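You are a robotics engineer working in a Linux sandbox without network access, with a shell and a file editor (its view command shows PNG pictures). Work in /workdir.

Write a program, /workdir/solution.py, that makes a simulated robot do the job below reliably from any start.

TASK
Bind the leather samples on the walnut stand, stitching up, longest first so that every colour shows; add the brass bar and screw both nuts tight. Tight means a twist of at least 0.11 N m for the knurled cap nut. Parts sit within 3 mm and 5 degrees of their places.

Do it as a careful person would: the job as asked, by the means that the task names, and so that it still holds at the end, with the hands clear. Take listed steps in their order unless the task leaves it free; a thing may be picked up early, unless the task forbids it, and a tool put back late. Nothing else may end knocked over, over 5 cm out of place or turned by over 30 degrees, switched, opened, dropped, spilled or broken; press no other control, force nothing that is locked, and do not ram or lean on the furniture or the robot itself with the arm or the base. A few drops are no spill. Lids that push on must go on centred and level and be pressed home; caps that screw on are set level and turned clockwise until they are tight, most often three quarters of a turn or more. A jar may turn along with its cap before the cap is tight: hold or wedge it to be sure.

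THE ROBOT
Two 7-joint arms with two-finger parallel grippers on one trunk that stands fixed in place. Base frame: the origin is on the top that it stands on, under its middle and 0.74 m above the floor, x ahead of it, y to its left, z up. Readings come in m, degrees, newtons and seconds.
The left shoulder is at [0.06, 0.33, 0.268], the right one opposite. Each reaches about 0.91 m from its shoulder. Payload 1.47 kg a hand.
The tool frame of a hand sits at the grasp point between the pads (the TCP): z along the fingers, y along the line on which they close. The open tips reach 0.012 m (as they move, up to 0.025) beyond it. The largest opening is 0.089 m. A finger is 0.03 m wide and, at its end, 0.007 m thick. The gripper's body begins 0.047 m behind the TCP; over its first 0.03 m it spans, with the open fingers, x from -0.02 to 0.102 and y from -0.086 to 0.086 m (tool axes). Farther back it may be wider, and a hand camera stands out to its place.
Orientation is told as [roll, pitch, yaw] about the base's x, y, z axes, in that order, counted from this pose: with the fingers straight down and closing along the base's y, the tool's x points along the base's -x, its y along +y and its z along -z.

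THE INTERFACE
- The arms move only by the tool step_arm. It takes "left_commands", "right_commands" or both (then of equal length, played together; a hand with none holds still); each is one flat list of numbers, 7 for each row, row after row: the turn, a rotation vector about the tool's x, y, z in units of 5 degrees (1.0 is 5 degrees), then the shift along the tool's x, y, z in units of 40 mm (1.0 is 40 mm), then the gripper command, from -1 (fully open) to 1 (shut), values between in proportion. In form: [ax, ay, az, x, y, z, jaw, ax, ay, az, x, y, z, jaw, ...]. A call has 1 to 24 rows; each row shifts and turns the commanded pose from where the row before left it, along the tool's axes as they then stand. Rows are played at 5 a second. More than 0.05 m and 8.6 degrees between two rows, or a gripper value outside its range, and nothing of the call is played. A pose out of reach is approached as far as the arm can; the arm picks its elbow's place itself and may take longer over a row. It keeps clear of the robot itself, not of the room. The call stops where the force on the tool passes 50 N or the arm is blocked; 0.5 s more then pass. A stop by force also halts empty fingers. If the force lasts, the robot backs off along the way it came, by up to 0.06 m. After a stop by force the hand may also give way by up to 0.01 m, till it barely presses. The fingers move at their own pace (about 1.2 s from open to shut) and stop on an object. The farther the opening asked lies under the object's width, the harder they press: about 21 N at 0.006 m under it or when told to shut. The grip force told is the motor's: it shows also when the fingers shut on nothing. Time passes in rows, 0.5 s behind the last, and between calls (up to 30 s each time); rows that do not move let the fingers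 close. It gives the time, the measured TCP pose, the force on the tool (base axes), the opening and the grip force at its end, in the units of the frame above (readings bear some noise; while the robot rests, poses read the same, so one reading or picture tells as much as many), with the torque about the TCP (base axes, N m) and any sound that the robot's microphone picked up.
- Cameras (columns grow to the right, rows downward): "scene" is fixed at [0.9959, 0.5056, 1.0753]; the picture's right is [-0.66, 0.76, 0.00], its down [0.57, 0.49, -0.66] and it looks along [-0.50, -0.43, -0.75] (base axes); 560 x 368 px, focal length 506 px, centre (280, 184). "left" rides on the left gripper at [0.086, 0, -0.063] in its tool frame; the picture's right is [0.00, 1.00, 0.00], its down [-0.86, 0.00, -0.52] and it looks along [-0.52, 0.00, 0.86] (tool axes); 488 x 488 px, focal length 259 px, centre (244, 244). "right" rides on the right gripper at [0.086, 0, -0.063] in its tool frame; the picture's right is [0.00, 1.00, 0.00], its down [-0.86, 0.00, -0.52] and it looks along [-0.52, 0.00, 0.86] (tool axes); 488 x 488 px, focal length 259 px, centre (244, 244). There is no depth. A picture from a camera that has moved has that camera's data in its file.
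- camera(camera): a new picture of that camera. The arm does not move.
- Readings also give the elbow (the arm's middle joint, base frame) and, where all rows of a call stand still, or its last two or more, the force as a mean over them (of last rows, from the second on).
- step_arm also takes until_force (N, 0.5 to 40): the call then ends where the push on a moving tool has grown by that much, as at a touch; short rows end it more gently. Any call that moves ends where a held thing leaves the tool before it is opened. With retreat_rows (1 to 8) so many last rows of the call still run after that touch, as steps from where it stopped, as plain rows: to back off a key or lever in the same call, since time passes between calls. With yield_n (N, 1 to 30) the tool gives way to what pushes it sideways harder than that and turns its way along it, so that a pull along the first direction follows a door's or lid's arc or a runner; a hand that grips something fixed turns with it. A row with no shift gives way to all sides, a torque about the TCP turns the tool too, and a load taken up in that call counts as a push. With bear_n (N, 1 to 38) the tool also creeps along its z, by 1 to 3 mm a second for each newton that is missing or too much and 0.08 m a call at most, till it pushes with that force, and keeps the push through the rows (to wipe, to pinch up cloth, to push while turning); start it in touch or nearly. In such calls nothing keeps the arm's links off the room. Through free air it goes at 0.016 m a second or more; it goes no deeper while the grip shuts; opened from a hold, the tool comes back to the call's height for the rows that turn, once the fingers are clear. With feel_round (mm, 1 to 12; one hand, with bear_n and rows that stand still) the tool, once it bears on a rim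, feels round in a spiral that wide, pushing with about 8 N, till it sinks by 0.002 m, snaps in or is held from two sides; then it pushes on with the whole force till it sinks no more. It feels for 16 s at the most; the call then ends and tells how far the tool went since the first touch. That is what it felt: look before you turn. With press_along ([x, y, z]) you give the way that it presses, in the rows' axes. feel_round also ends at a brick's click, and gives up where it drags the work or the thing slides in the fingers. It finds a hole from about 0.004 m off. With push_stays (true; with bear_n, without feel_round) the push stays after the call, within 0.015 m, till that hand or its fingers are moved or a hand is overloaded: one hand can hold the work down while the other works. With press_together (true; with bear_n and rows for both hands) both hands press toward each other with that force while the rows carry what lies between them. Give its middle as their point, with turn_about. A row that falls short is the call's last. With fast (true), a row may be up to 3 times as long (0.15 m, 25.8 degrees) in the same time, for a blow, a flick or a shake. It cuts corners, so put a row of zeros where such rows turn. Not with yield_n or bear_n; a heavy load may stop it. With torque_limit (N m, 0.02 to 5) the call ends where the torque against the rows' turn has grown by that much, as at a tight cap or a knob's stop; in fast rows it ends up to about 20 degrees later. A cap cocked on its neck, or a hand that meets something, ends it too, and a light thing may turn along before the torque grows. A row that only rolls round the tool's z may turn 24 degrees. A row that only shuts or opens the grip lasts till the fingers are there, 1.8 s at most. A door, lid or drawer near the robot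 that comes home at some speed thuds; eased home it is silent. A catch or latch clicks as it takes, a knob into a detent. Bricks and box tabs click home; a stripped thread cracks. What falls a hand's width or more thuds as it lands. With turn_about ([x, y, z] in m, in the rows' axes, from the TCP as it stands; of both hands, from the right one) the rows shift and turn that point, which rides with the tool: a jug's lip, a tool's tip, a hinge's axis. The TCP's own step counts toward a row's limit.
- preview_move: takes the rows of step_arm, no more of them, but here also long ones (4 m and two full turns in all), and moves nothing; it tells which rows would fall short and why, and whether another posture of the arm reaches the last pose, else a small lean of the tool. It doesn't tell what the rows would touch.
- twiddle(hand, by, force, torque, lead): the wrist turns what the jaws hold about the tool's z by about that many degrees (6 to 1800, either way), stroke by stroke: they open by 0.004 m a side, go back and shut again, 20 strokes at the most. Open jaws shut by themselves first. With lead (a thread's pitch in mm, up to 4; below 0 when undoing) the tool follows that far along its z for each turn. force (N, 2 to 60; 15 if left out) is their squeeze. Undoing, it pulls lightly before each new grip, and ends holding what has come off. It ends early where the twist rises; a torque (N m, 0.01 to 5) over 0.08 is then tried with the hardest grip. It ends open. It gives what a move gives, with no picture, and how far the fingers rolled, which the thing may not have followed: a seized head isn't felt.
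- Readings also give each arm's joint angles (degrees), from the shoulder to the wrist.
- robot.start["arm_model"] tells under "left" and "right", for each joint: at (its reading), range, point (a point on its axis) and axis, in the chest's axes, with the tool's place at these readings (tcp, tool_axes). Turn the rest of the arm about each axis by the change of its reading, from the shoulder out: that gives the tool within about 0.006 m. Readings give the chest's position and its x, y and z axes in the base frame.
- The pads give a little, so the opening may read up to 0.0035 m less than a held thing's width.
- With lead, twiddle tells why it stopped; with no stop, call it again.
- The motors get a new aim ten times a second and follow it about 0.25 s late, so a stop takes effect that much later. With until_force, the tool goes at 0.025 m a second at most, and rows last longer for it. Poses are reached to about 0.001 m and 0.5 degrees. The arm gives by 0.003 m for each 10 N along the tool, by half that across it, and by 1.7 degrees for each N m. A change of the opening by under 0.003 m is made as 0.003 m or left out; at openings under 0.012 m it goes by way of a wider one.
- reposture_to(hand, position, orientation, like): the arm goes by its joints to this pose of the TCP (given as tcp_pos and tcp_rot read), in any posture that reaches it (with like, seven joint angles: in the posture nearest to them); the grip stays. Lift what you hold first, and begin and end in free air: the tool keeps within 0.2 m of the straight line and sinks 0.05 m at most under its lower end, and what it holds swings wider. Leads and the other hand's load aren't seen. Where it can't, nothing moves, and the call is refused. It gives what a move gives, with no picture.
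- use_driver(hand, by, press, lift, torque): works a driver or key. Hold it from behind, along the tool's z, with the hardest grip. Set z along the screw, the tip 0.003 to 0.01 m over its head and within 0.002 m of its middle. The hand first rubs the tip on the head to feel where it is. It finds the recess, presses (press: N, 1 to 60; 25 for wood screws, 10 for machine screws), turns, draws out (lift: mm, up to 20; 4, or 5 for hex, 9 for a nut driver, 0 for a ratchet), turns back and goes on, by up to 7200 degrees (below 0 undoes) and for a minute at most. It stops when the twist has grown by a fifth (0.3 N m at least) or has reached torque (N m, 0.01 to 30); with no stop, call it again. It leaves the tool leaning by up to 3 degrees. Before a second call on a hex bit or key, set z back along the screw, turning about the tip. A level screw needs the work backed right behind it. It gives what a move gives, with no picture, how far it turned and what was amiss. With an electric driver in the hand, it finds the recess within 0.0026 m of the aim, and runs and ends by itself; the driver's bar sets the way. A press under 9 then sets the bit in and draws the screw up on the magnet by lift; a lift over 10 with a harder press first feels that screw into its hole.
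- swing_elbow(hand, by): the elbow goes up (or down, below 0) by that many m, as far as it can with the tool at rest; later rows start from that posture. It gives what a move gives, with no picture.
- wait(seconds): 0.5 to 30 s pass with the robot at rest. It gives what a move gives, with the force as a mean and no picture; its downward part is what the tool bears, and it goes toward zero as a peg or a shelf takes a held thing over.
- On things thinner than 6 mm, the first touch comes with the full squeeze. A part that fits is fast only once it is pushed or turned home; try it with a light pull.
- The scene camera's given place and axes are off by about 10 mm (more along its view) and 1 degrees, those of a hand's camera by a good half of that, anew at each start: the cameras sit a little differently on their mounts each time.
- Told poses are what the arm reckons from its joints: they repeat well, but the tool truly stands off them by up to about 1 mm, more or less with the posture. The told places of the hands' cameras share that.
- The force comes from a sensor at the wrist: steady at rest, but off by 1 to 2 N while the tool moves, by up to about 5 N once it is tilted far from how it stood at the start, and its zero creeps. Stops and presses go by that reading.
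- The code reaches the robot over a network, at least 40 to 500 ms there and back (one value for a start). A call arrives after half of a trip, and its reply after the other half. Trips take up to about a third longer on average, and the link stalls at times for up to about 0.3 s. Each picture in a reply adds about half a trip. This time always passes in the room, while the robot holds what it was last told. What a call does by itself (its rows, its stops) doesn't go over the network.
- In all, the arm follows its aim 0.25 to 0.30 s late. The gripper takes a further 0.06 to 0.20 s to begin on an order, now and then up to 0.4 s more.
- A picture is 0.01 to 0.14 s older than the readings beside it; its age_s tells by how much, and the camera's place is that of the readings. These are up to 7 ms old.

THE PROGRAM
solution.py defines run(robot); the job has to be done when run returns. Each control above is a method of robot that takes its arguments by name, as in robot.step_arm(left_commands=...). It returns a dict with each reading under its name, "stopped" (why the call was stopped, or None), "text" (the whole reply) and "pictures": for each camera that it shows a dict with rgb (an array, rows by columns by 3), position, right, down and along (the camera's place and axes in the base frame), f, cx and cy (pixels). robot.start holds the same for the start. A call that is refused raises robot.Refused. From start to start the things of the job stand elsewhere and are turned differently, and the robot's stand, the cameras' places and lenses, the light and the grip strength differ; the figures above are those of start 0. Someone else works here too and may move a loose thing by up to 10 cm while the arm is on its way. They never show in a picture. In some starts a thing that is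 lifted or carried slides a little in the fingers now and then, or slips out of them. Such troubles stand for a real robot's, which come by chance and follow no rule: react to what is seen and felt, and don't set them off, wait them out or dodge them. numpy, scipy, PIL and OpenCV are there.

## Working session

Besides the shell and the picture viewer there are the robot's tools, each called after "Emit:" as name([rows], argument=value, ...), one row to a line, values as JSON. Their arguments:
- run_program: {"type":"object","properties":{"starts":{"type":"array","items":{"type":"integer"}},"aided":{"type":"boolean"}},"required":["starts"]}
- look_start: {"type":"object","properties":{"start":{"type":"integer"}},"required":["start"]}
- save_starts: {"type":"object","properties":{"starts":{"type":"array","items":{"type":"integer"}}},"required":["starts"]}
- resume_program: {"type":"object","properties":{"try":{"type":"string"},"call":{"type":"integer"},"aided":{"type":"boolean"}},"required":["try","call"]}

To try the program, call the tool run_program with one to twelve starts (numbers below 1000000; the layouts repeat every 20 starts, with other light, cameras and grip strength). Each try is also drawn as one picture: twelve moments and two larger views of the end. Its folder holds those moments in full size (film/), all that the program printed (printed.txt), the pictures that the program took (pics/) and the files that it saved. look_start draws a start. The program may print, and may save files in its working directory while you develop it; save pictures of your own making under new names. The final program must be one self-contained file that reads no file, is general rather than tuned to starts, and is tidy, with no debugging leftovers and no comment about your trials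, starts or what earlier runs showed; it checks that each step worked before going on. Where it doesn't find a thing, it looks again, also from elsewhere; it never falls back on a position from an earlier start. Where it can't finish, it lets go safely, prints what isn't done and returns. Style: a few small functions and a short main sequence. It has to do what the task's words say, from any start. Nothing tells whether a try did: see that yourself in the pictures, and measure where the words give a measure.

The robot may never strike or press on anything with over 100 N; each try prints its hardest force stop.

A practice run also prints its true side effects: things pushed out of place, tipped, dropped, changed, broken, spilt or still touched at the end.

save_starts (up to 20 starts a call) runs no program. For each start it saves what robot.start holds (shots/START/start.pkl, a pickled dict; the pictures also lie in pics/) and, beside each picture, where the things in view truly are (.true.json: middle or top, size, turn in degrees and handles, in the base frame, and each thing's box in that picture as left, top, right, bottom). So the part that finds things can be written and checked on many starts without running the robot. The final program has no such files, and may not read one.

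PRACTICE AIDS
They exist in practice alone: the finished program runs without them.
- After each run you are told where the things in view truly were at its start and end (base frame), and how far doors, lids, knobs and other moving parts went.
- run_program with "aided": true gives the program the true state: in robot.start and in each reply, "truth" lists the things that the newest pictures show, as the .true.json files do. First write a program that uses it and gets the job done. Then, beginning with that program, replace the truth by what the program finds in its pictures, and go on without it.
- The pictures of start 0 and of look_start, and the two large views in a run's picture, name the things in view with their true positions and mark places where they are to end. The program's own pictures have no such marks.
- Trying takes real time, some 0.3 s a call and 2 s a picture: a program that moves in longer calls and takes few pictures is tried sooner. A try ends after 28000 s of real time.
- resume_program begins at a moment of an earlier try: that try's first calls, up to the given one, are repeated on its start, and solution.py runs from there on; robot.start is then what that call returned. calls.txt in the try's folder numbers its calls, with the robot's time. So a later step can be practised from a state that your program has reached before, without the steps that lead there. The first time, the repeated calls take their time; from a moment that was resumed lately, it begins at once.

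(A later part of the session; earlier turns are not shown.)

```bash
cd /workdir; cat src/a_geom.py src/b_shapes.py src/c_view.py src/d_arm.py
```

```text
"""Bind the leather samples on the walnut stand, add the brass bar and screw both nuts tight.

Lengths are in metres, angles in degrees and poses are 4 x 4 matrices. The frame of a sample or
of the bar lies on its top face between the holes, that of the stand on the table between the
posts; x runs toward the free end and z points up. A nut's frame lies in the mouth of its bore.
"""
import copy
import functools
import itertools

import cv2
import numpy as np
from scipy.spatial.transform import Rotation

HOLE_Y, HOLE_RADIUS, HOLE_INSET = 0.018, 0.0034, 0.014
SAMPLE_LENGTHS = np.linspace(0.152, 0.053, 10)
SAMPLE_WIDTH, SAMPLE_THICK, SAMPLE_REST = 0.054, 0.005, 0.021
SEAM_INSET, STITCH_PITCH, STITCHED = 0.004, 0.00365, 2.6
BAR_WIDTH, BAR_THICK = 0.022, 0.008
BOARD_LENGTH, BOARD_WIDTH, BOARD_THICK = 0.31, 0.232, 0.008
STAND_BACK, STAND_FRONT, STAND_HALF, STAND_TOP = -0.0298, 0.1597, 0.0448, 0.0183
POST_TOP, POST_RADIUS, THREAD_RADIUS, THREAD_LENGTH = 0.0874, 0.0025, 0.0029, 0.010
NUT_RADIUS, NUT_HEIGHT = 0.0085, 0.014
FULLY_OPEN, FINGER_HALF = 0.0888, 0.0162


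class Trouble(Exception):
    """A step did not work out."""


# ---------------------------------------------------------------- poses and boxes

def pose(rotation=np.eye(3), position=(0, 0, 0)):
    result = np.eye(4)
    result[:3, :3], result[:3, 3] = rotation, position
    return result


def shift(x=0.0, y=0.0, z=0.0):
    return pose(position=(x, y, z))


def turn(x=0.0, y=0.0, z=0.0):
    return pose(cv2.Rodrigues(np.radians([x, y, z]))[0])


def inv(frame):
    return np.linalg.inv(frame)


def carry(frame, points):
    return np.asarray(points) @ frame[:3, :3].T + frame[:3, 3]


def unit(vectors):
    return vectors / (np.linalg.norm(vectors, axis=-1, keepdims=True) + 1e-12)


def wrap(angle):
    return (angle + 180) % 360 - 180


def turn_between(first, second):
    """The rotation vector from one pose to another, in the axes of the first."""
    return Rotation.from_matrix(first[:3, :3].T @ second[:3, :3]).as_rotvec(degrees=True)


def distance(first, second):
    return np.linalg.norm(first[:3, 3] - second[:3, 3])


def heading(frame):
    return np.degrees(np.arctan2(frame[1, 0], frame[0, 0]))


def tilt(frame):
    return np.degrees(np.arccos(np.clip(frame[2, 2], -1, 1)))


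def lean(frame):
    """The shortest turn that takes the vertical to the frame's z."""
    return unit(np.cross((0, 0, 1), frame[:3, 2] + (1e-9, 0, 0))) * tilt(frame)


def levelled(frame):
    return pose((turn(*-lean(frame)) @ frame)[:3, :3], frame[:3, 3])


HERE, DOWN = np.eye(4), turn(y=180)
TURNED_OVER = shift(z=-SAMPLE_THICK) @ turn(x=180)
CAMERA = shift(0.086, 0, -0.0635) @ turn(y=-31.13) @ turn(z=90)


class Box:
    def __init__(self, frame, x, y, z):
        low, high = np.sort([x, y, z]).T
        self.frame, self.half = frame @ shift(*(low + high) / 2), (high - low) / 2

    def moved(self, frame, grown=0.0):
        box = copy.copy(self)
        box.frame, box.half = frame @ self.frame, self.half + grown
        return box

    def corners(self):
        return carry(self.frame, self.half * list(itertools.product((-1, 1), repeat=3)))

    def hides(self, eye, points, margin):
        """Which points lie behind the box, seen from the eye."""
        back = inv(self.frame)
        eye = carry(back, eye)
        rays = carry(back, points) - eye + 1e-12
        cuts = np.stack([(side * (self.half + margin) - eye) / rays for side in (-1, 1)])
        enter, leave = cuts.min(0).max(-1), cuts.max(0).min(-1)
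        return (enter < leave) & (enter < 1) & (leave > 0)


def headroom(boxes, others, margin=0.0):
    """How far the boxes have to rise to stay clear of the others; below zero, how far they may sink."""
    frames = np.array([(box.frame, other.frame) for box in boxes for other in others])
    halves = np.array([(box.half, other.half) for box in boxes for other in others]).reshape(-1, 6, 1)
    edges = frames[:, :, :3, :3].transpose(0, 1, 3, 2).reshape(-1, 6, 3)
    crossed = np.cross(edges[:, :3, None], edges[:, None, 3:]).reshape(-1, 9, 3)
    axes = unit(np.concatenate([edges, crossed + (0, 0, 1e-9)], 1))
    apart, slope = axes @ (frames[:, 0] - frames[:, 1])[:, :3, 3:], axes[..., 2:] + 1e-12
    reach = abs(axes @ edges.transpose(0, 2, 1)) @ halves + margin
    enter, leave = np.sort([(-reach - apart) / slope, (reach - apart) / slope], axis=0)
    return np.where(enter.max(1) < leave.min(1), leave.min(1), -1).max()


def lowest(boxes):
    return min(box.corners()[:, 2].min() for box in boxes)


def finger_reach(opening):
    """How far the finger tips stand beyond the TCP; they swing on parallel links."""
    return np.sqrt(0.055 ** 2 - (opening / 2 - 0.0089) ** 2) - 0.0298


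@functools.lru_cache
def hand_shape(opening):
    tip, gap = finger_reach(opening), opening / 2
    boxes = [Box(HERE, (0.07, 0.104), (-0.024, 0.024), (-0.12, -0.049)),
             Box(HERE, (-0.02, 0.04), (-0.052, 0.052), (-0.2, -0.047)),
             Box(HERE, (-0.04, 0), (-0.05, 0.05), (-0.2, -0.077)),
             Box(HERE, (-0.058, 0), (-0.03, 0.03), (-0.2, -0.077))]
    for side in (-1, 1):
        boxes += [Box(HERE, (-half, half), (side * gap, side * (gap + thick)), (tip - 0.1, tip - short))
                  for half, thick, short in ((FINGER_HALF, 0.007, 0), (0.009, 0.013, 0.008), (0.018, 0.03, 0.045), (0.018, 0.041, 0.06))]
    return boxes


def hand_boxes(tool, opening):
    """The hand as boxes, its camera first."""
    return [box.moved(tool) for box in hand_shape(opening)]


# ---------------------------------------------------------------- outlines
# An outline gives, for an eye in the thing's frame, the points and directions of its clear edges.

def line(start, end, spacing=0.003):
    start, end = np.array(start, float), np.array(end, float)
    points = np.linspace(start, end, 2 + int(np.linalg.norm(end - start) / spacing))
    return np.hstack([points, np.tile(unit(end - start), (len(points), 1))])


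def arc(centre, radius, first, last, count):
    angles = np.radians(np.linspace(first, last, count))
    cos, sin, zero = np.cos(angles), np.sin(angles), np.zeros(count)
    return np.hstack([centre + radius * np.c_[cos, sin, zero], np.c_[-sin, cos, zero]])


def rim(back, front, half, z, corner):
    """The straight parts of a rectangle with round corners, anticlockwise."""
    return np.vstack([line((back + corner, -half, z), (front - corner, -half, z), 0.004),
                      line((front, corner - half, z), (front, half - corner, z)),
                      line((front - corner, half, z), (back + corner, half, z), 0.004),
                      line((back, half - corner, z), (back, corner - half, z))])


def slab_edges(top, thick, eye):
    """The upper rim where it stands free, and both rims where the side shows broadly."""
    rays = eye - top[:, :3]
    outward = np.cross(top[:, 3:], (0, 0, 1))
    side = thick * (unit(rays) * outward).sum(1) / np.linalg.norm(rays, axis=1)
    return top[side < 0.001], top[side > 0.012], top[side > 0.012] - (0, 0, thick, 0, 0, 0)


def hole_edges():
    return np.vstack([arc((0, y, 0), HOLE_RADIUS, 0, 340, 18) for y in (-HOLE_Y, HOLE_Y)])


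def sample_outline(length):
    top = rim(-HOLE_INSET, length - HOLE_INSET, SAMPLE_WIDTH / 2, 0, 0.007)
    top = top[top[:, 4] < 0.5]
    return lambda eye: np.vstack([hole_edges(), *slab_edges(top, SAMPLE_THICK, eye)[:2]])


def bar_outline(eye):
    free, _, foot = slab_edges(rim(-BAR_WIDTH / 2, BAR_WIDTH / 2, SAMPLE_WIDTH / 2, 0, 0.004), BAR_THICK, eye)
    return np.vstack([hole_edges(), free, foot])


def board_outline(eye):
    return rim(-BOARD_LENGTH / 2, BOARD_LENGTH / 2, BOARD_WIDTH / 2, BOARD_THICK, 0.004)[::2]


def stand_outline(eye):
    free, _, foot = slab_edges(rim(STAND_BACK, STAND_FRONT, STAND_HALF, STAND_TOP, 0.005), 0.015, eye)
    edges = [free, foot]
    for post in np.array([(0, -HOLE_Y, 0), (0, HOLE_Y, 0)]):
        away = (post - eye) * (1, 1, 0)
        facing = np.degrees(np.arctan2(away[1], away[0]))
        edges.append(arc(post + (0, 0, POST_TOP), 0.002, facing - 30, facing + 30, 5))
        for side in np.cross(unit(away), [(0, 0, 1), (0, 0, -1)]):
            for radius, low, high in ((POST_RADIUS, 0.04, POST_TOP - THREAD_LENGTH - 0.003),
                                      (THREAD_RADIUS, POST_TOP - THREAD_LENGTH + 0.002, POST_TOP - 0.002)):
                edges.append(line(post + radius * side + (0, 0, low), post + radius * side + (0, 0, high)))
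    return np.vstack(edges)


def finger_outline(eye):
    tip, edges = finger_reach(FULLY_OPEN), []
    for side in (-1, 1):
        pad = side * (FULLY_OPEN / 2 + 0.00006)
        edges += [line((0.0162, pad + side * 0.0067, tip - 0.004), (0.0162, pad + side * 0.0067, tip - 0.011), 0.0015),
                  line((0.0149, pad + side * 0.003, tip - 0.0017), (0.0149, pad + side * 0.0055, tip - 0.0017), 0.001),
                  line((-0.009, pad, tip - 0.00185), (0.009, pad, tip - 0.00185)),
                  line((-0.0143, pad, tip - 0.007), (-0.0143, pad, tip - 0.036))]
    return np.vstack(edges)


# ---------------------------------------------------------------- pictures

class View:
    """A picture of a hand camera, with the pose that the hand had."""

    def __init__(self, picture, arm):
        axes = np.column_stack([picture["right"], picture["down"], picture["along"]])
        self.tool = pose(Rotation.from_matrix(axes).as_matrix() @ CAMERA[:3, :3].T, arm.tool[:3, 3])
        self.image = cv2.GaussianBlur(picture["rgb"].astype(np.float32), (0, 0), 0.6)
        self.plain = cv2.morphologyEx(self.image, cv2.MORPH_OPEN, cv2.getStructuringElement(cv2.MORPH_ELLIPSE, (5, 5)))
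        self.focal, self.centre = picture["f"], np.array([picture["cx"], picture["cy"]]) - 0.5
        self.arm = arm
        self.blockers = hand_boxes(self.tool, arm.opening)[1:]

    @property
    def camera(self):
        return self.tool @ self.arm.mount

    def project(self, points):
        local = carry(inv(self.camera), points)
        return self.centre + self.focal * local[..., :2] / np.maximum(local[..., 2:], 1e-3)

    def rays(self, pixels):
        return np.c_[(pixels - self.centre) / self.focal, np.ones(len(pixels))] @ self.camera[:3, :3].T

    def on_level(self, pixels, z):
        rays, eye = self.rays(pixels), self.camera[:3, 3]
        return eye + rays * (z - eye[2]) / np.minimum(rays[:, 2:], -0.1)

    def shows(self, points, blockers=()):
        pixels, eye = self.project(points), self.camera[:3, 3]
        seen = (abs(pixels - self.centre) < self.centre - 6).all(-1)
        for box in self.blockers:
            seen &= ~box.hides(eye, points, 0.0015)
        for box in blockers:
            seen &= ~box.hides(eye, points, 0.0008)
        return seen

    def colours(self, pixels):
        return cv2.remap(self.plain, pixels.astype(np.float32), None, cv2.INTER_LINEAR, borderMode=cv2.BORDER_REPLICATE)

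    def edges_of(self, outline, frame, blockers=()):
        """The edge points of a thing that show here, with their pixels and the normals there."""
        edges = outline(carry(inv(frame), self.camera[:3, 3]))
        edges = edges[self.shows(carry(frame, edges[:, :3]), blockers)]
        pixels = self.project(carry(frame, edges[:, :3]))
        along = unit(self.project(carry(frame, edges[:, :3] + 1e-4 * edges[:, 3:])) - pixels)
        return edges[:, :3], pixels, along[:, ::-1] * (1, -1)

    def slopes(self, pixels, normals, reach):
        """How fast the colour changes along each normal, in steps of half a pixel."""
        steps = np.arange(-reach - 1, reach + 1.01, 0.5)
        across = pixels[:, None] + normals[:, None] * steps[:, None]
        along = normals[:, None, ::-1] * (1, -1)
        profile = sum(self.colours(across + k * along) for k in (-1, 0, 1)) / 3
        return steps[1:-1], np.linalg.norm(profile[:, 2:] - profile[:, :-2], axis=2)


def edge_equations(view, outline, frame, reach, blockers):
    """For each edge point: how it moves with the pose, where the edge truly is, and how clearly."""
    points, pixels, normals = view.edges_of(outline, frame, blockers)
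    if not len(points):
        return np.zeros((0, 8))
    steps, slopes = view.slopes(pixels, normals, reach)
    peak = 1 + (slopes * np.exp(-0.4 * (steps / reach) ** 2))[:, 1:-1].argmax(1)
    before, at, after = (slopes[np.arange(len(peak)), peak + k] for k in (-1, 0, 1))
    offset = steps[peak] + np.clip(0.25 * (before - after) / np.minimum(before - 2 * at + after, -1e-6), -0.5, 0.5)
    clarity = np.clip((at - 3) / 12, 0, 1) * (at >= np.maximum(before, after))
    moved = np.stack([view.project(carry(frame, points + 1e-5 * axis)) - pixels for axis in np.eye(3)], 2)
    by_shift = (moved * normals[:, :, None]).sum(1) / 1e-5
    return np.c_[np.radians(np.cross(points, by_shift)), by_shift, offset, clarity]


def fit(views, outline, guess, freedom, blockers=(), reaches=(5, 4, 3, 2, 1.5, 1.5)):
    """The pose near the guess that lays the outline on the pictures' edges, and the share that lies so.

    freedom tells how far the guess may be off: three turns and three shifts in the thing's axes."""
    frame, stiffness = guess, 1 / np.maximum(freedom, 1e-7) ** 2
    for reach in reaches:
        table = np.vstack([edge_equations(view, outline, frame, reach, blockers) for view in views])
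        if len(table) < 12:
            return guess, 0.0
        rates, offsets, clarity = table[:, :6], table[:, 6], table[:, 7]
        so_far, step = np.r_[turn_between(guess, frame), (inv(guess) @ frame)[:3, 3]], np.zeros(6)
        for _ in range(6):
            weighted = rates.T * (clarity / (1 + ((offsets - rates @ step) / (0.25 * reach)) ** 2))
            step = np.linalg.solve(weighted @ rates + np.diag(stiffness), weighted @ offsets - stiffness * so_far)
        frame = frame @ shift(*step[3:]) @ turn(*step[:3])
    return frame, np.mean((abs(offsets - rates @ step) < 0.8) & (clarity > 0.15))


def search(views, outline, guess, spans, step, blockers=()):
    """The best of a grid of shifts along the thing's axes, as a start for fit."""
    shifts = np.array(list(itertools.product(*[step * np.arange(-round(span / step), round(span / step) + 1) for span in spans])))
    score = np.zeros(len(shifts))
    for view in views:
        points, _, normals = view.edges_of(outline, guess, blockers)
        if len(points):
            pixels = view.project(carry(guess, points + shifts[:, None]))
            change = np.linalg.norm(view.colours(pixels + 1.5 * normals) - view.colours(pixels - 1.5 * normals), axis=2)
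            score += np.sqrt(change).sum(1)
    return guess @ shift(*shifts[score.argmax()])


def best(results):
    return max(results, key=lambda result: result[1], default=(None, 0.0))


def refit(views, outline, frame, freedom, blockers=()):
    """Like fit, for a thing that may have shifted by some millimetres."""
    shifted = search(views, outline, frame, np.multiply(freedom[3:], 1.6), 0.001, blockers)
    (far, support), near = (fit(views, outline, guess, freedom, blockers) for guess in (shifted, frame))
    return best([near, (far, support - 0.05)])


# ---------------------------------------------------------------- arms

JOINTS_LOW, JOINTS_HIGH = (-160, -100, -160, 35, -160, 18, -168), (160, 100, 160, 172, 160, 160, 168)


class Arm:
    def __init__(self, robot, side):
        self.robot, self.side, self.mount = robot, side, CAMERA
        self.sense = 1 if side == "left" else -1
        self.model = {key: np.array(value) for key, value in robot.start["arm_model"][side].items()}
        self.chest = robot.start["chest position"]
        self.shoulder = self.model["point"][0] + self.chest
        self.home = shift(*self.shoulder) @ turn(z=40 * self.sense) @ shift(0.4, 0, 0.05) @ turn(z=40 * self.sense) @ DOWN
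        self.read(robot.start)
        self.aim, self.jaw, self.stopped = self.tool, -1.0, None
        self.load, self.held = None, None

    def read(self, reply):
        angles = Rotation.from_euler("xyz", reply[self.side + "_tcp_rot"], degrees=True)
        self.tool = pose(angles.as_matrix(), reply[self.side + "_tcp_pos"]) @ DOWN
        self.opening = reply[self.side + "_gripper_width"]
        self.joints = np.array(reply[self.side + "_joint angles"])
        return reply

    def call(self, control, **arguments):
        try:
            return getattr(self.robot, control)(**arguments)
        except self.robot.Refused as refusal:
            raise Trouble(f"{control} was refused: {refusal}") from None

    def use(self, skill, **arguments):
        """Calls one of the robot's own skills; tells why it stopped."""
        reply = self.read(self.call(skill, hand=self.side, **arguments))
        self.aim = self.tool
        return reply["stopped"] or ""

    def polar(self, point):
        x, y, _ = point - self.shoulder
        return np.array([np.hypot(x, y), np.degrees(np.arctan2(y, x)), point[2]])

    def bearing(self, tool):
        return self.polar(carry(tool, (0, 0, -0.2)))[1]

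    def winding(self, tool, middle=180):
        """How far the wrist is rolled from one of its stops; the other lies at 360."""
        return middle + wrap(self.sense * (heading(levelled(tool @ DOWN)) - self.bearing(tool)) - middle)

    def chain(self, joints):
        """The tool's pose at these joint angles, and a point and the direction of each axis."""
        frame, points, axes = shift(*self.chest), [], []
        for angle, point, axis in zip(joints - self.model["at"], self.model["point"], self.model["axis"]):
            points.append(carry(frame, point))
            axes.append(frame[:3, :3] @ axis)
            frame = frame @ shift(*point) @ turn(*angle * axis) @ shift(*-point)
        return frame @ pose(self.model["tool_axes"].T, self.model["tcp"]), np.array(points), np.array(axes)

    def comfortable(self, path):
        """Whether the arm, moving its joints as little as it can, stays well inside its limits
        along the path, with the elbow up, away from the wall and from the pole."""
        joints = self.joints
        tool, points, axes = self.chain(joints)
        for goal in path:
            for _ in range(2):
                rates = np.vstack([np.cross(axes, tool[:3, 3] - points).T, axes.T])
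                error = np.r_[(goal - tool)[:3, 3], np.radians(tool[:3, :3] @ turn_between(tool, goal))]
                joints = joints + np.degrees(rates.T @ np.linalg.solve(rates @ rates.T + 1e-5 * np.eye(6), error))
                tool, points, axes = self.chain(joints)
            links = np.vstack([np.linspace(points[k], points[k + 1], 8) for k in (1, 3, 5)])
            if (distance(tool, goal) > 0.003 or (joints < JOINTS_LOW).any() or (joints > JOINTS_HIGH).any()
                    or points[3, 0] < -0.04 or points[3, 2] < 0.33 or np.hypot(*links[:, :2].T).min() < 0.09):
                return False
        return True

    def sweep(self, start, goal):
        """Poses that lead round the shoulder to the goal, rolling the way that the wrist allows."""
        def coordinates(tool):
            winding = self.winding(tool, self.joints[6] + 180 if tool is self.aim else 180)
            return np.r_[self.polar(tool[:3, 3]), lean(tool @ DOWN), self.bearing(tool) + self.sense * winding]

        first, last = coordinates(start), coordinates(goal)
        count = 2 + int(np.max(abs(last - first) / (0.025, 2.5, 0.025, 6, 6, 6, 7)))
        return [shift(*self.shoulder[:2]) @ turn(z=bearing) @ shift(radius, 0, z) @ turn(z=-bearing) @ turn(*leaning) @ turn(z=roll) @ DOWN
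                for radius, bearing, z, *leaning, roll in np.linspace(first, last, count)]

    def rows(self, goals, step, angle_step=8.4):
        rows, last = [], self.aim
        for goal in goals:
            angle, way = turn_between(last, goal), goal[:3, 3] - last[:3, 3]
            count = 1 + int(max(np.linalg.norm(way) / step, np.linalg.norm(angle) / angle_step))
            for k in range(count):
                axes = (last @ turn(*angle * k / count))[:3, :3]
                rows.append([*angle / count / 5, *axes.T @ way / count / 0.04, self.jaw])
            last = goal
        return np.array(rows)

    def can_follow(self, path):
        rows = self.rows(path[::-1][::1 + len(path) // 23][::-1], 1, 180)
        reply = self.call("preview_move", **{self.side + "_commands": rows.ravel().tolist()})
        return "every row is in reach" in reply["text"]

    def move(self, *goals, step=0.045, **options):
        """Goes straight from pose to pose; tells whether the last one was reached."""
        rows = self.rows(goals, step)
        for first in range(0, len(rows), 24):
            commands = {self.side + "_commands": rows[first:first + 24].ravel().tolist()}
            reply = self.read(self.call("step_arm", **commands, **options))
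            self.stopped = reply["stopped"] or "out of reach" in reply["text"]
            if self.stopped:
                break
        self.aim = self.tool if self.stopped else goals[-1]
        if distance(self.aim, self.tool) > 0.0015:
            self.aim = pose(self.aim[:3, :3], self.tool[:3, 3])
        return not self.stopped

    def settle(self, goal):
        self.move(goal)
        self.rest()
        self.move(goal)

    def lower(self, goal, force=3, step=0.002):
        """Goes gently toward the goal until it is there or touches something."""
        return self.move(goal, step=step, until_force=force)

    def park(self):
        """Rises and goes home by the joints, which also brings back the plain elbow-up posture."""
        self.move(shift(z=max(0, POST_TOP + 0.06 - lowest(hand_boxes(self.aim, self.opening)))) @ self.aim)
        angles = Rotation.from_matrix((self.home @ DOWN)[:3, :3]).as_euler("xyz", degrees=True)
        like = [-self.sense * self.bearing(self.home), -15, 0, 120, 0, 75, self.winding(self.home) - 180]
        self.use("reposture_to", position=self.home[:3, 3].tolist(), orientation=angles.tolist(), like=like)

    def open_to(self, opening):
        self.jaw = float(np.clip(1 - 2 * opening / FULLY_OPEN, -1, 1))

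    def grip(self, opening):
        self.open_to(opening)
        self.move(self.aim)

    def has(self, part):
        return abs(self.opening - part.width) < 0.002

    def rest(self):
        """Lets the arm settle, and draws the reckoned aim toward where the tool truly stands."""
        self.read(self.call("wait", seconds=0.5))
        drift = 0.4 * (inv(self.aim) @ self.tool)[:3, 3]
        self.aim = self.aim @ shift(*drift) @ turn(*0.4 * turn_between(self.aim, self.tool))

    def look(self):
        self.rest()
        return View(self.call("camera", camera=self.side)["pictures"][self.side], self)
```

```bash
cd /workdir; cat src/e_find.py src/f_brass.py src/g_parts.py
```

```text
# ---------------------------------------------------------------- finding things

@functools.lru_cache(16)
def patches(view):
    """The corners of a picture's evenly coloured areas that have four of them."""
    shades = cv2.GaussianBlur(np.log(view.plain + 12), (0, 0), 0.7)
    slope = np.linalg.norm(np.gradient(2 * shades - 1.4 * shades.mean(2, keepdims=True), axis=(0, 1)), axis=(0, 3))
    found = []
    for limit in (0.02, 0.035, 0.06):
        _, seeds = cv2.connectedComponents((slope < limit).astype(np.uint8), connectivity=4)
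        grown = cv2.watershed(view.plain.astype(np.uint8), seeds.copy())
        for label in 1 + np.flatnonzero(np.bincount(seeds.ravel())[1:] > 400):
            hull = cv2.convexHull(cv2.findNonZero((grown == label).astype(np.uint8))).astype(np.float32)
            corners = cv2.approxPolyN(hull, 4).reshape(4, 2) if len(hull) > 4 else None
            if corners is not None and cv2.contourArea(hull) > 0.9 * cv2.contourArea(corners):
                found.append(corners.astype(float))
    return found


def rectangles(views, length, width):
    """The poses, the most level first, in which a rectangle of this size would show as one of the patches."""
    model, found = np.array([(1, 1, 0), (1, -1, 0), (-1, -1, 0), (-1, 1, 0)]) * (length / 2, width / 2, 0), []
    for view in views:
        for corners, first in itertools.product(patches(view), (0, 1)):
            seen = (np.roll(corners, first, 0) - view.centre) / view.focal
            _, turns, places, errors = cv2.solvePnPGeneric(model, seen, np.eye(3), None, flags=cv2.SOLVEPNP_IPPE)
            for turned, place, error in zip(turns, places, np.ravel(errors) * view.focal):
                middle = view.camera @ pose(cv2.Rodrigues(turned)[0], place.ravel())
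                if error < 2 and tilt(middle) < 45 and -0.01 < middle[2, 3] < POST_TOP:
                    found += [(tilt(middle) + 8 * error, middle @ turn(z=yaw)) for yaw in (0, 180)]
    return [middle for _, middle in sorted(found, key=lambda item: item[0])]


def fit_plate(views, outline, guess):
    """Fits a flat thing that may lie aslant, but takes it as level where the pictures allow that."""
    frame, support = fit(views, outline, guess, (6, 6, 4, 0.005, 0.005, 0.005))
    if tilt(frame) < 8:
        level = fit(views, outline, levelled(frame), (0, 0, 3, 0.005, 0.005, 0.005))
        return best([level, (frame, support - 0.08)])
    return frame, support


def distinct(guesses):
    """The first few of the guesses that differ."""
    kept = []
    for guess in guesses:
        if all(distance(guess, other) > 0.006 or abs(guess - other).max() > 0.1 for other in kept):
            kept.append(guess)
    return kept[:24]


def find_stand(views):
    guesses = [shift(*middle[:2, 3]) @ turn(z=heading(middle)) @ shift(-(STAND_FRONT + STAND_BACK) / 2)
               for middle in rectangles(views, STAND_FRONT - STAND_BACK, 2 * STAND_HALF)]
    return best(fit(views, stand_outline, guess, (0, 0, 3, 0.005, 0.005, 0.003)) for guess in distinct(guesses))


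def has_length(views, frame, length):
    """Whether some patch, laid on the frame's plane, is a sample of this length."""
    wanted = np.array([(-HOLE_INSET, -SAMPLE_WIDTH / 2), (length - HOLE_INSET, SAMPLE_WIDTH / 2)])
    for view in views:
        eye = carry(inv(frame), view.camera[:3, 3])
        for corners in patches(view):
            rays = view.rays(corners) @ frame[:3, :3]
            points = np.sort((eye - rays * eye[2] / rays[:, 2:])[:, :2], axis=0)
            if abs(points.reshape(2, 2, 2).mean(1) - wanted).max() < 0.004:
                return True
    return False


def find_sample(views, length, taken):
    """The sample of this length, wherever it lies, leaving aside the frames that are taken."""
    def free(frame):
        return all(distance(frame, other) > 0.015 for other in taken)

    guesses = [middle @ shift(HOLE_INSET - length / 2) for middle in rectangles(views, length, SAMPLE_WIDTH)]
    results = [fit_plate(views, sample_outline(length), guess) for guess in distinct(filter(free, guesses))]
    return best(result for result in results if free(result[0]) and has_length(views, result[0], length))


def swings(view, frame, length, inset):
    """How the colour swings at the pitch of the stitches, on lines about this far inside the free end and the sides."""
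    end, side, found = length - HOLE_INSET, SAMPLE_WIDTH / 2 - inset, []
    for seam in [line((end - inset, -0.019, 0), (end - inset, 0.019, 0), 0.0004)] + [
            line((0.013, y, 0), (end - 0.008, y, 0), 0.0004) for y in (-side, side)]:
        points = carry(frame, seam[:, :3] + np.cross(seam[:, 3:], (0, 0, 1)) * np.linspace(-0.001, 0.001, 5)[:, None, None])
        shades = np.log(cv2.remap(view.image, view.project(points).astype(np.float32), None, cv2.INTER_LINEAR) + 15)
        weights = np.sqrt(np.hanning(len(seam))) * view.shows(points[2])
        wave = weights * np.exp(2j * np.pi * (seam[:, :3] * seam[:, 3:]).sum(1) / STITCH_PITCH)
        found.append((wave - weights * wave.sum() / (weights.sum() + 1e-9)) @ shades / np.sqrt(weights.sum() + 1))
    return np.array(found)


def stitching(view, frame, length):
    """How many times more the colour swings along the seams than on the plain leather beside them."""
    seams, *plain = (swings(view, frame, length, inset) for inset in (SEAM_INSET, 0.0075, 0.01, 0.0125, 0.015, 0.0175))
    plain = np.reshape(plain, (-1, 3))
    grain = (plain.conj().T @ plain).real
    weights = inv(grain + (0.02 * np.trace(grain) + 1e-9) * np.eye(3))
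    seams, plain = ((swing.conj() * (swing @ weights)).real.sum(-1) for swing in (seams, plain))
    return np.sqrt(seams.max(1).mean() / (plain.mean() + 1e-9))


def find_board(views, middles):
    """The board under these samples."""
    yaw = np.median([heading(middle) % 180 - 180 * (heading(middle) % 180 > 90) for middle in middles])
    guess = shift(*np.mean(middles, 0)[:2, 3]) @ turn(z=yaw)
    guess = search(views, board_outline, guess, (0.04, 0.06, 0), 0.002)
    return fit(views, board_outline, guess, (0, 0, 1, 0.005, 0.005, 0))


def fit_mount(arm, views, freedom, span=0.0):
    """Places the hand's camera by the open fingers, which show in each of its pictures."""
    own = [copy.copy(view) for view in views]
    for view in own:
        view.tool, view.blockers = np.eye(4), []
    guess = search(own, finger_outline, np.eye(4), (span,) * 3, 0.0012)
    arm.mount = inv(fit(own, finger_outline, guess, (*freedom, 0.01, 0.01, 0.01))[0]) @ arm.mount


def level_mount(arm, views, stand, blockers):
    """Turns the hand's camera until the stand is level in its pictures."""
    stand = search(views, stand_outline, stand, (0.006, 0.006, 0), 0.001, blockers)
    for _ in range(2):
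        leaning, _ = fit(views, stand_outline, stand, (2, 2, 3, 0.005, 0.005, 0.005), blockers)
        arm.mount = turn(*-views[0].tool[:3, :3].T @ lean(leaning)) @ arm.mount
        fit_mount(arm, views, (0, 0, 0.6))
    return fit(views, stand_outline, stand, (0, 0, 3, 0.005, 0.005, 0.005), blockers)


# ---------------------------------------------------------------- finding brass

COMPASS = arc((0, 0, 0), 1, 0, 352.5, 48)[:, :2]
NUT_POINTS = np.vstack([arc((0, 0, z - NUT_HEIGHT / 2), radius, 0, 345, 24)[:, :3] for radius, z in
                        ((NUT_RADIUS, 0), (NUT_RADIUS, 0.01), (0.0073, 0.0119), (0.0033, 0.0134), (0, NUT_HEIGHT))])
NUT_TURNS = np.array([turn(z=yaw) @ turn(y=tip) for tip in range(0, 181, 15) for yaw in range(0, 360, 10) if tip % 180 or not yaw])


def brass_blobs(view):
    """The convex outlines of a picture's brass-coloured areas."""
    red, green, blue = view.image.transpose(2, 0, 1) + 4
    mask = (blue / np.percentile(blue / green, 85) < 0.56 * green) & (red > 0.95 * green) & (red < 2 * green)
    mask = cv2.morphologyEx(mask.astype(np.uint8), cv2.MORPH_OPEN, np.ones((3, 3)))
    contours, _ = cv2.findContours(mask, cv2.RETR_EXTERNAL, cv2.CHAIN_APPROX_NONE)
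    return [cv2.convexHull(contour)[:, 0].astype(float) for contour in contours if len(contour) > 20]


def box_round(view, blob, z):
    """An upright box round the thing that shows as this blob and has its middle at this height."""
    middle, size, angle = cv2.minAreaRect(view.on_level(blob, z)[:, :2].astype(np.float32))
    (width, length), angle = sorted(size), angle + 90 * (size[0] < size[1])
    return Box(shift(*middle, z) @ turn(z=angle), (-length / 2, length / 2), (-width / 2, width / 2), (-0.009, 0.009))


def boxes_near(view, point, within):
    """The boxes round the blobs that lie near the point, the nearest first."""
    boxes = [box_round(view, blob, point[2]) for blob in brass_blobs(view)]
    boxes = [box for box in boxes if distance(box.frame, shift(*point)) < within and box.half[1] > 0.003]
    return sorted(boxes, key=lambda box: distance(box.frame, shift(*point)))


def brass_spots(views, ground, known):
    """Boxes round whatever is of brass, lies on the ground and is not one of the known things."""
    found, spots = [], []
    for view in views:
        eye = view.camera[:3, 3]
        for blob in brass_blobs(view):
            ray = view.on_level(np.tile((blob.min(0) + blob.max(0)) / 2, (101, 1)), np.linspace(0.1, 0, 101)[:, None])
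            landed = np.any([box.hides(eye, ray, 0) | box.hides(eye, ray - (0, 0, 0.007), 0) for box in ground], 0)
            point = ray[landed.argmax()]
            if landed.any() and not any(box.hides(eye, point, 0.003) for box in known):
                cut_off = abs(blob - view.centre).max() > view.centre[0] - 2
                found.append((cut_off - unit(eye - point)[2], box_round(view, blob, point[2])))
    for _, box in sorted(found, key=lambda item: item[0]):
        if box.half[1] > 0.004 and box.half[0] < 0.04 and not any(headroom([box], [spot]) > 0 for spot in spots):
            spots.append(box)
    return spots


def nut_silhouettes(view, middle, turns):
    """For each turn of a nut near the middle: how well it matches the picture, and at which pixel."""
    shades = np.log(view.image + 6)
    shades = np.dstack([shades[..., 1] - shades[..., 2], shades[..., :2].mean(2)])
    centre = view.project(middle)
    reach = ((view.project(middle + NUT_POINTS @ turns[:, :3, :3].transpose(0, 2, 1)) - centre) @ COMPASS.T).max(1)
    radii = reach[:, None] / np.maximum(COMPASS @ COMPASS.T, 1e-6)
    normals, edge = COMPASS[radii.argmin(2)][:, None], (radii.min(2)[..., None] * COMPASS)[:, None]
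    chosen = np.tile(np.r_[centre, 0], (len(turns), 1))
    for shifts, sizes in ((range(-4, 5), [0]), ((-0.4, 0, 0.4), (-0.5, 0, 0.7))):
        tries = chosen[:, None] + list(itertools.product(shifts, shifts, sizes))
        pixels = [edge + tries[:, :, None, :2] + (tries[:, :, None, 2:] + side) * normals for side in (-1, 1)]
        inner, outer = (cv2.remap(shades, side.reshape(len(turns), -1, 2).astype(np.float32), None, cv2.INTER_LINEAR) for side in pixels)
        yellower, brighter = np.moveaxis((inner - outer).reshape(len(turns), -1, len(COMPASS), 2), 3, 0)
        yellower = np.maximum(yellower, 0)
        scores = np.sqrt(yellower * (abs(brighter) + yellower)).clip(0, 0.9).mean(2)
        chosen = tries[np.arange(len(turns)), scores.argmax(1)]
    return scores.max(1), chosen[:, :2]


def bore_evidence(view, frame, offset):
    """Above zero where a dark bore shows in an even face, below where that should show but does not."""
    facing = unit(frame[:3, 3] - view.camera[:3, 3]) @ frame[:3, 2]
    if facing < 0.3:
        return 0.0
    rings = np.array([arc((0, 0, -NUT_HEIGHT / 2), radius, 0, 345, 24)[:, :3] for radius in (0.002, 0.0042, 0.0065)])
    bore, *face = np.log(view.colours(view.project(carry(frame, rings)) + offset)[..., :2].sum(2) + 12)
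    return facing ** 2 * np.clip(np.percentile(face[0] - bore, 25) - np.mean(abs(face - np.median(face))), -0.1, 0.1)


def fit_nut(views, point, turns=NUT_TURNS):
    """The pose of the nut whose middle is near the point, and how clearly it shows."""
    scores, rays = 0.01 * np.isin(np.round(turns[:, 2, 2], 2), (-1, 0, 1)), []
    for view in views:
        for box in boxes_near(view, point, 0.02)[:1]:
            middle = box.frame[:3, 3]
            matches, pixels = nut_silhouettes(view, middle, turns)
            bores = [bore_evidence(view, shift(*middle) @ turned, pixel - view.project(middle)) for turned, pixel in zip(turns, pixels)]
            scores = scores + (matches + bores) / len(views)
            rays.append((view.camera[:3, 3], unit(view.rays(pixels))))
    k = scores.argmax()
    weights = [1e-6 * np.eye(3) + np.diag((0, 0, 0.01))] + [np.eye(3) - np.outer(ray[k], ray[k]) for _, ray in rays]
    places = [point] + [eye for eye, _ in rays]
    middle = np.linalg.solve(sum(weights), sum(weight @ place for weight, place in zip(weights, places)))
    return shift(*middle) @ turns[k] @ shift(z=-NUT_HEIGHT / 2), scores[k]


def fit_bar(views, point):
    tips = [(0, 0), (0, 15), (0, -15), (15, 0), (-15, 0), (30, 0), (-30, 0), (0, 30), (0, -30), (0, 90), (0, -90)]
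    guesses = [box.frame @ turn(z=90) @ turn(x=roll) @ turn(y=pitch) @ shift(z=BAR_THICK / 2)
               for view in views for box in boxes_near(view, point, 0.025) if box.half[0] > 0.018 for roll, pitch in tips]
    guesses = [search(views, bar_outline, guess, (0.003, 0.003, 0.003), 0.0015) for guess in guesses]
    return best(fit_plate(views, bar_outline, guess) for guess in distinct(guesses))


# ---------------------------------------------------------------- parts

class Part:
    """A thing to be bound: frame is where it lies, if that is known, and place where it belongs on the stand."""
    frame, tried = None, False

    def box(self, grown=0.0):
        return self.body.moved(self.frame, grown)

    def holds(self):
        """Each way to take it between the fingers: a cost, the pitch of the hand and the hand's pose on it."""
        for (cost, anchor), yaw, pitch in itertools.product(self.anchors, self.yaws, range(-165, 181, 15)):
            for aside in (0, 0.009, -0.009):
                off_corner = abs(aside - 0.009 * (abs(pitch) > 15))
                depth = (0.005 if pitch else self.bite) - finger_reach(self.width)
                yield cost + 120 * off_corner, pitch, anchor @ turn(z=yaw) @ turn(y=pitch) @ DOWN @ shift(aside, 0, depth)

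    def suits(self, hold):
        return True

    def target(self, stand, hold):
        """Its place on the stand, turned as far as it may be to keep the hand's camera toward the robot."""
        frames = [stand @ self.place @ turn(z=spin) for spin in self.spins]
        return min(frames, key=lambda frame: abs(heading(frame @ hold @ DOWN)))


class Plate(Part):
    width, opening, bite, yaws = SAMPLE_WIDTH, 0.066, 0.004, (0, 180)

    def is_on(self, stand, view, blockers):
        """Whether its outline shows at its place, with another colour beyond its free end."""
        place = stand @ self.place
        frame, support = refit([view], self.outline, place, (0, 0, 1, 0.001, 0.001, 0.001), blockers)
        strips = np.array([line((x, -0.018, 0), (x, 0.018, 0))[:, :3] for x in self.end + np.linspace(-0.003, 0.003, 7)])
        shades = np.median(np.log(view.colours(view.project(carry(place, strips))) + 12), axis=1)
        contrast = np.linalg.norm(shades[3:] - shades[:-3], axis=1).max()
        return support > 0.3 and distance(frame, place) < 0.004 and contrast > 0.15


class Sample(Plate):
    spins, thick = (0,), SAMPLE_THICK

    def __init__(self, number):
        self.length = self.size = SAMPLE_LENGTHS[number]
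        self.end = self.length - HOLE_INSET
        self.name, self.outline = f"sample {number + 1}", sample_outline(self.length)
        self.place = shift(z=STAND_TOP + SAMPLE_THICK * (number + 1))
        self.body = Box(HERE, (-HOLE_INSET, self.end), (-self.width / 2, self.width / 2), (-self.thick, 0))
        middle = min(self.length / 2 - HOLE_INSET, 0.055)
        self.anchors = [(30 * abs(x - middle), shift(x, 0, -0.0025)) for x in {middle, 0.002, self.length - 0.03}]

    def suits(self, hold):
        """Whether the camera sees past the sample to the posts when it is held so."""
        return (hold @ CAMERA)[0, 3] < -0.02

    def find(self, views, point=None, taken=()):
        """Looks for it where it was, then everywhere."""
        frame, support = refit(views, self.outline, self.frame, (0, 0, 3, 0.005, 0.005, 0.002)) if self.frame is not None else (None, 0)
        if support < 0.45:
            frame, support = find_sample(views, self.length, taken)
        self.frame = frame if support > 0.4 else None

    def follow(self, view):
        """Finds it again in a picture from just above, and tells from the seams which way up it is."""
        top = self.frame if tilt(self.frame) < 90 else self.frame @ TURNED_OVER
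        top, support = fit_plate([view], self.outline, refit([view], self.outline, top, (1, 1, 3, 0.005, 0.005, 0.005))[0])
        self.frame = top if stitching(view, top, self.length) > STITCHED else top @ TURNED_OVER
        return support > 0.35


class Bar(Plate):
    name, spins, thick, size, end = "the bar", (0, 180), BAR_THICK, SAMPLE_WIDTH, BAR_WIDTH / 2
    outline, anchors = staticmethod(bar_outline), [(0, shift(z=-0.0025))]
    place = shift(z=STAND_TOP + len(SAMPLE_LENGTHS) * SAMPLE_THICK + BAR_THICK)
    body = Box(HERE, (-BAR_WIDTH / 2, BAR_WIDTH / 2), (-SAMPLE_WIDTH / 2, SAMPLE_WIDTH / 2), (-BAR_THICK, 0))

    def find(self, views, point):
        frame, support = fit_bar(views, point)
        self.frame = frame if support > 0.5 else None

    def follow(self, view):
        self.frame, support = refit([view], self.outline, self.frame, (1, 1, 3, 0.003, 0.003, 0.001))
        return support > 0.35


class Nut(Part):
    width, opening, bite, size = 2 * NUT_RADIUS, 0.03, 0.0025, 2 * NUT_RADIUS
    yaws = spins = range(0, 360, 15)
    anchors = [(0, shift(z=NUT_HEIGHT / 2))]
    body = Box(HERE, (-NUT_RADIUS, NUT_RADIUS), (-NUT_RADIUS, NUT_RADIUS), (0, NUT_HEIGHT))

    def __init__(self, side):
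        self.name, self.place = "the second nut" if side > 0 else "the first nut", Bar.place @ shift(y=side * HOLE_Y)

    def suits(self, hold):
        """Whether it stands upright and on the axis that the wrist turns about when it is held so."""
        return np.hypot(*hold[:2, 3]) < 0.001 and tilt(self.frame) < 1

    def find(self, views, point):
        frame, score = fit_nut(views, point)
        self.frame, self.views = frame if score > 0.28 else None, views

    def follow(self, view):
        middle = self.box().frame[:3, 3]
        self.views = self.views[-2:] + [view]
        turned = pose(fit_nut(self.views, middle)[0][:3, :3])
        self.frame, score = fit_nut([view], middle, turned[None])
        return score > 0.26
```

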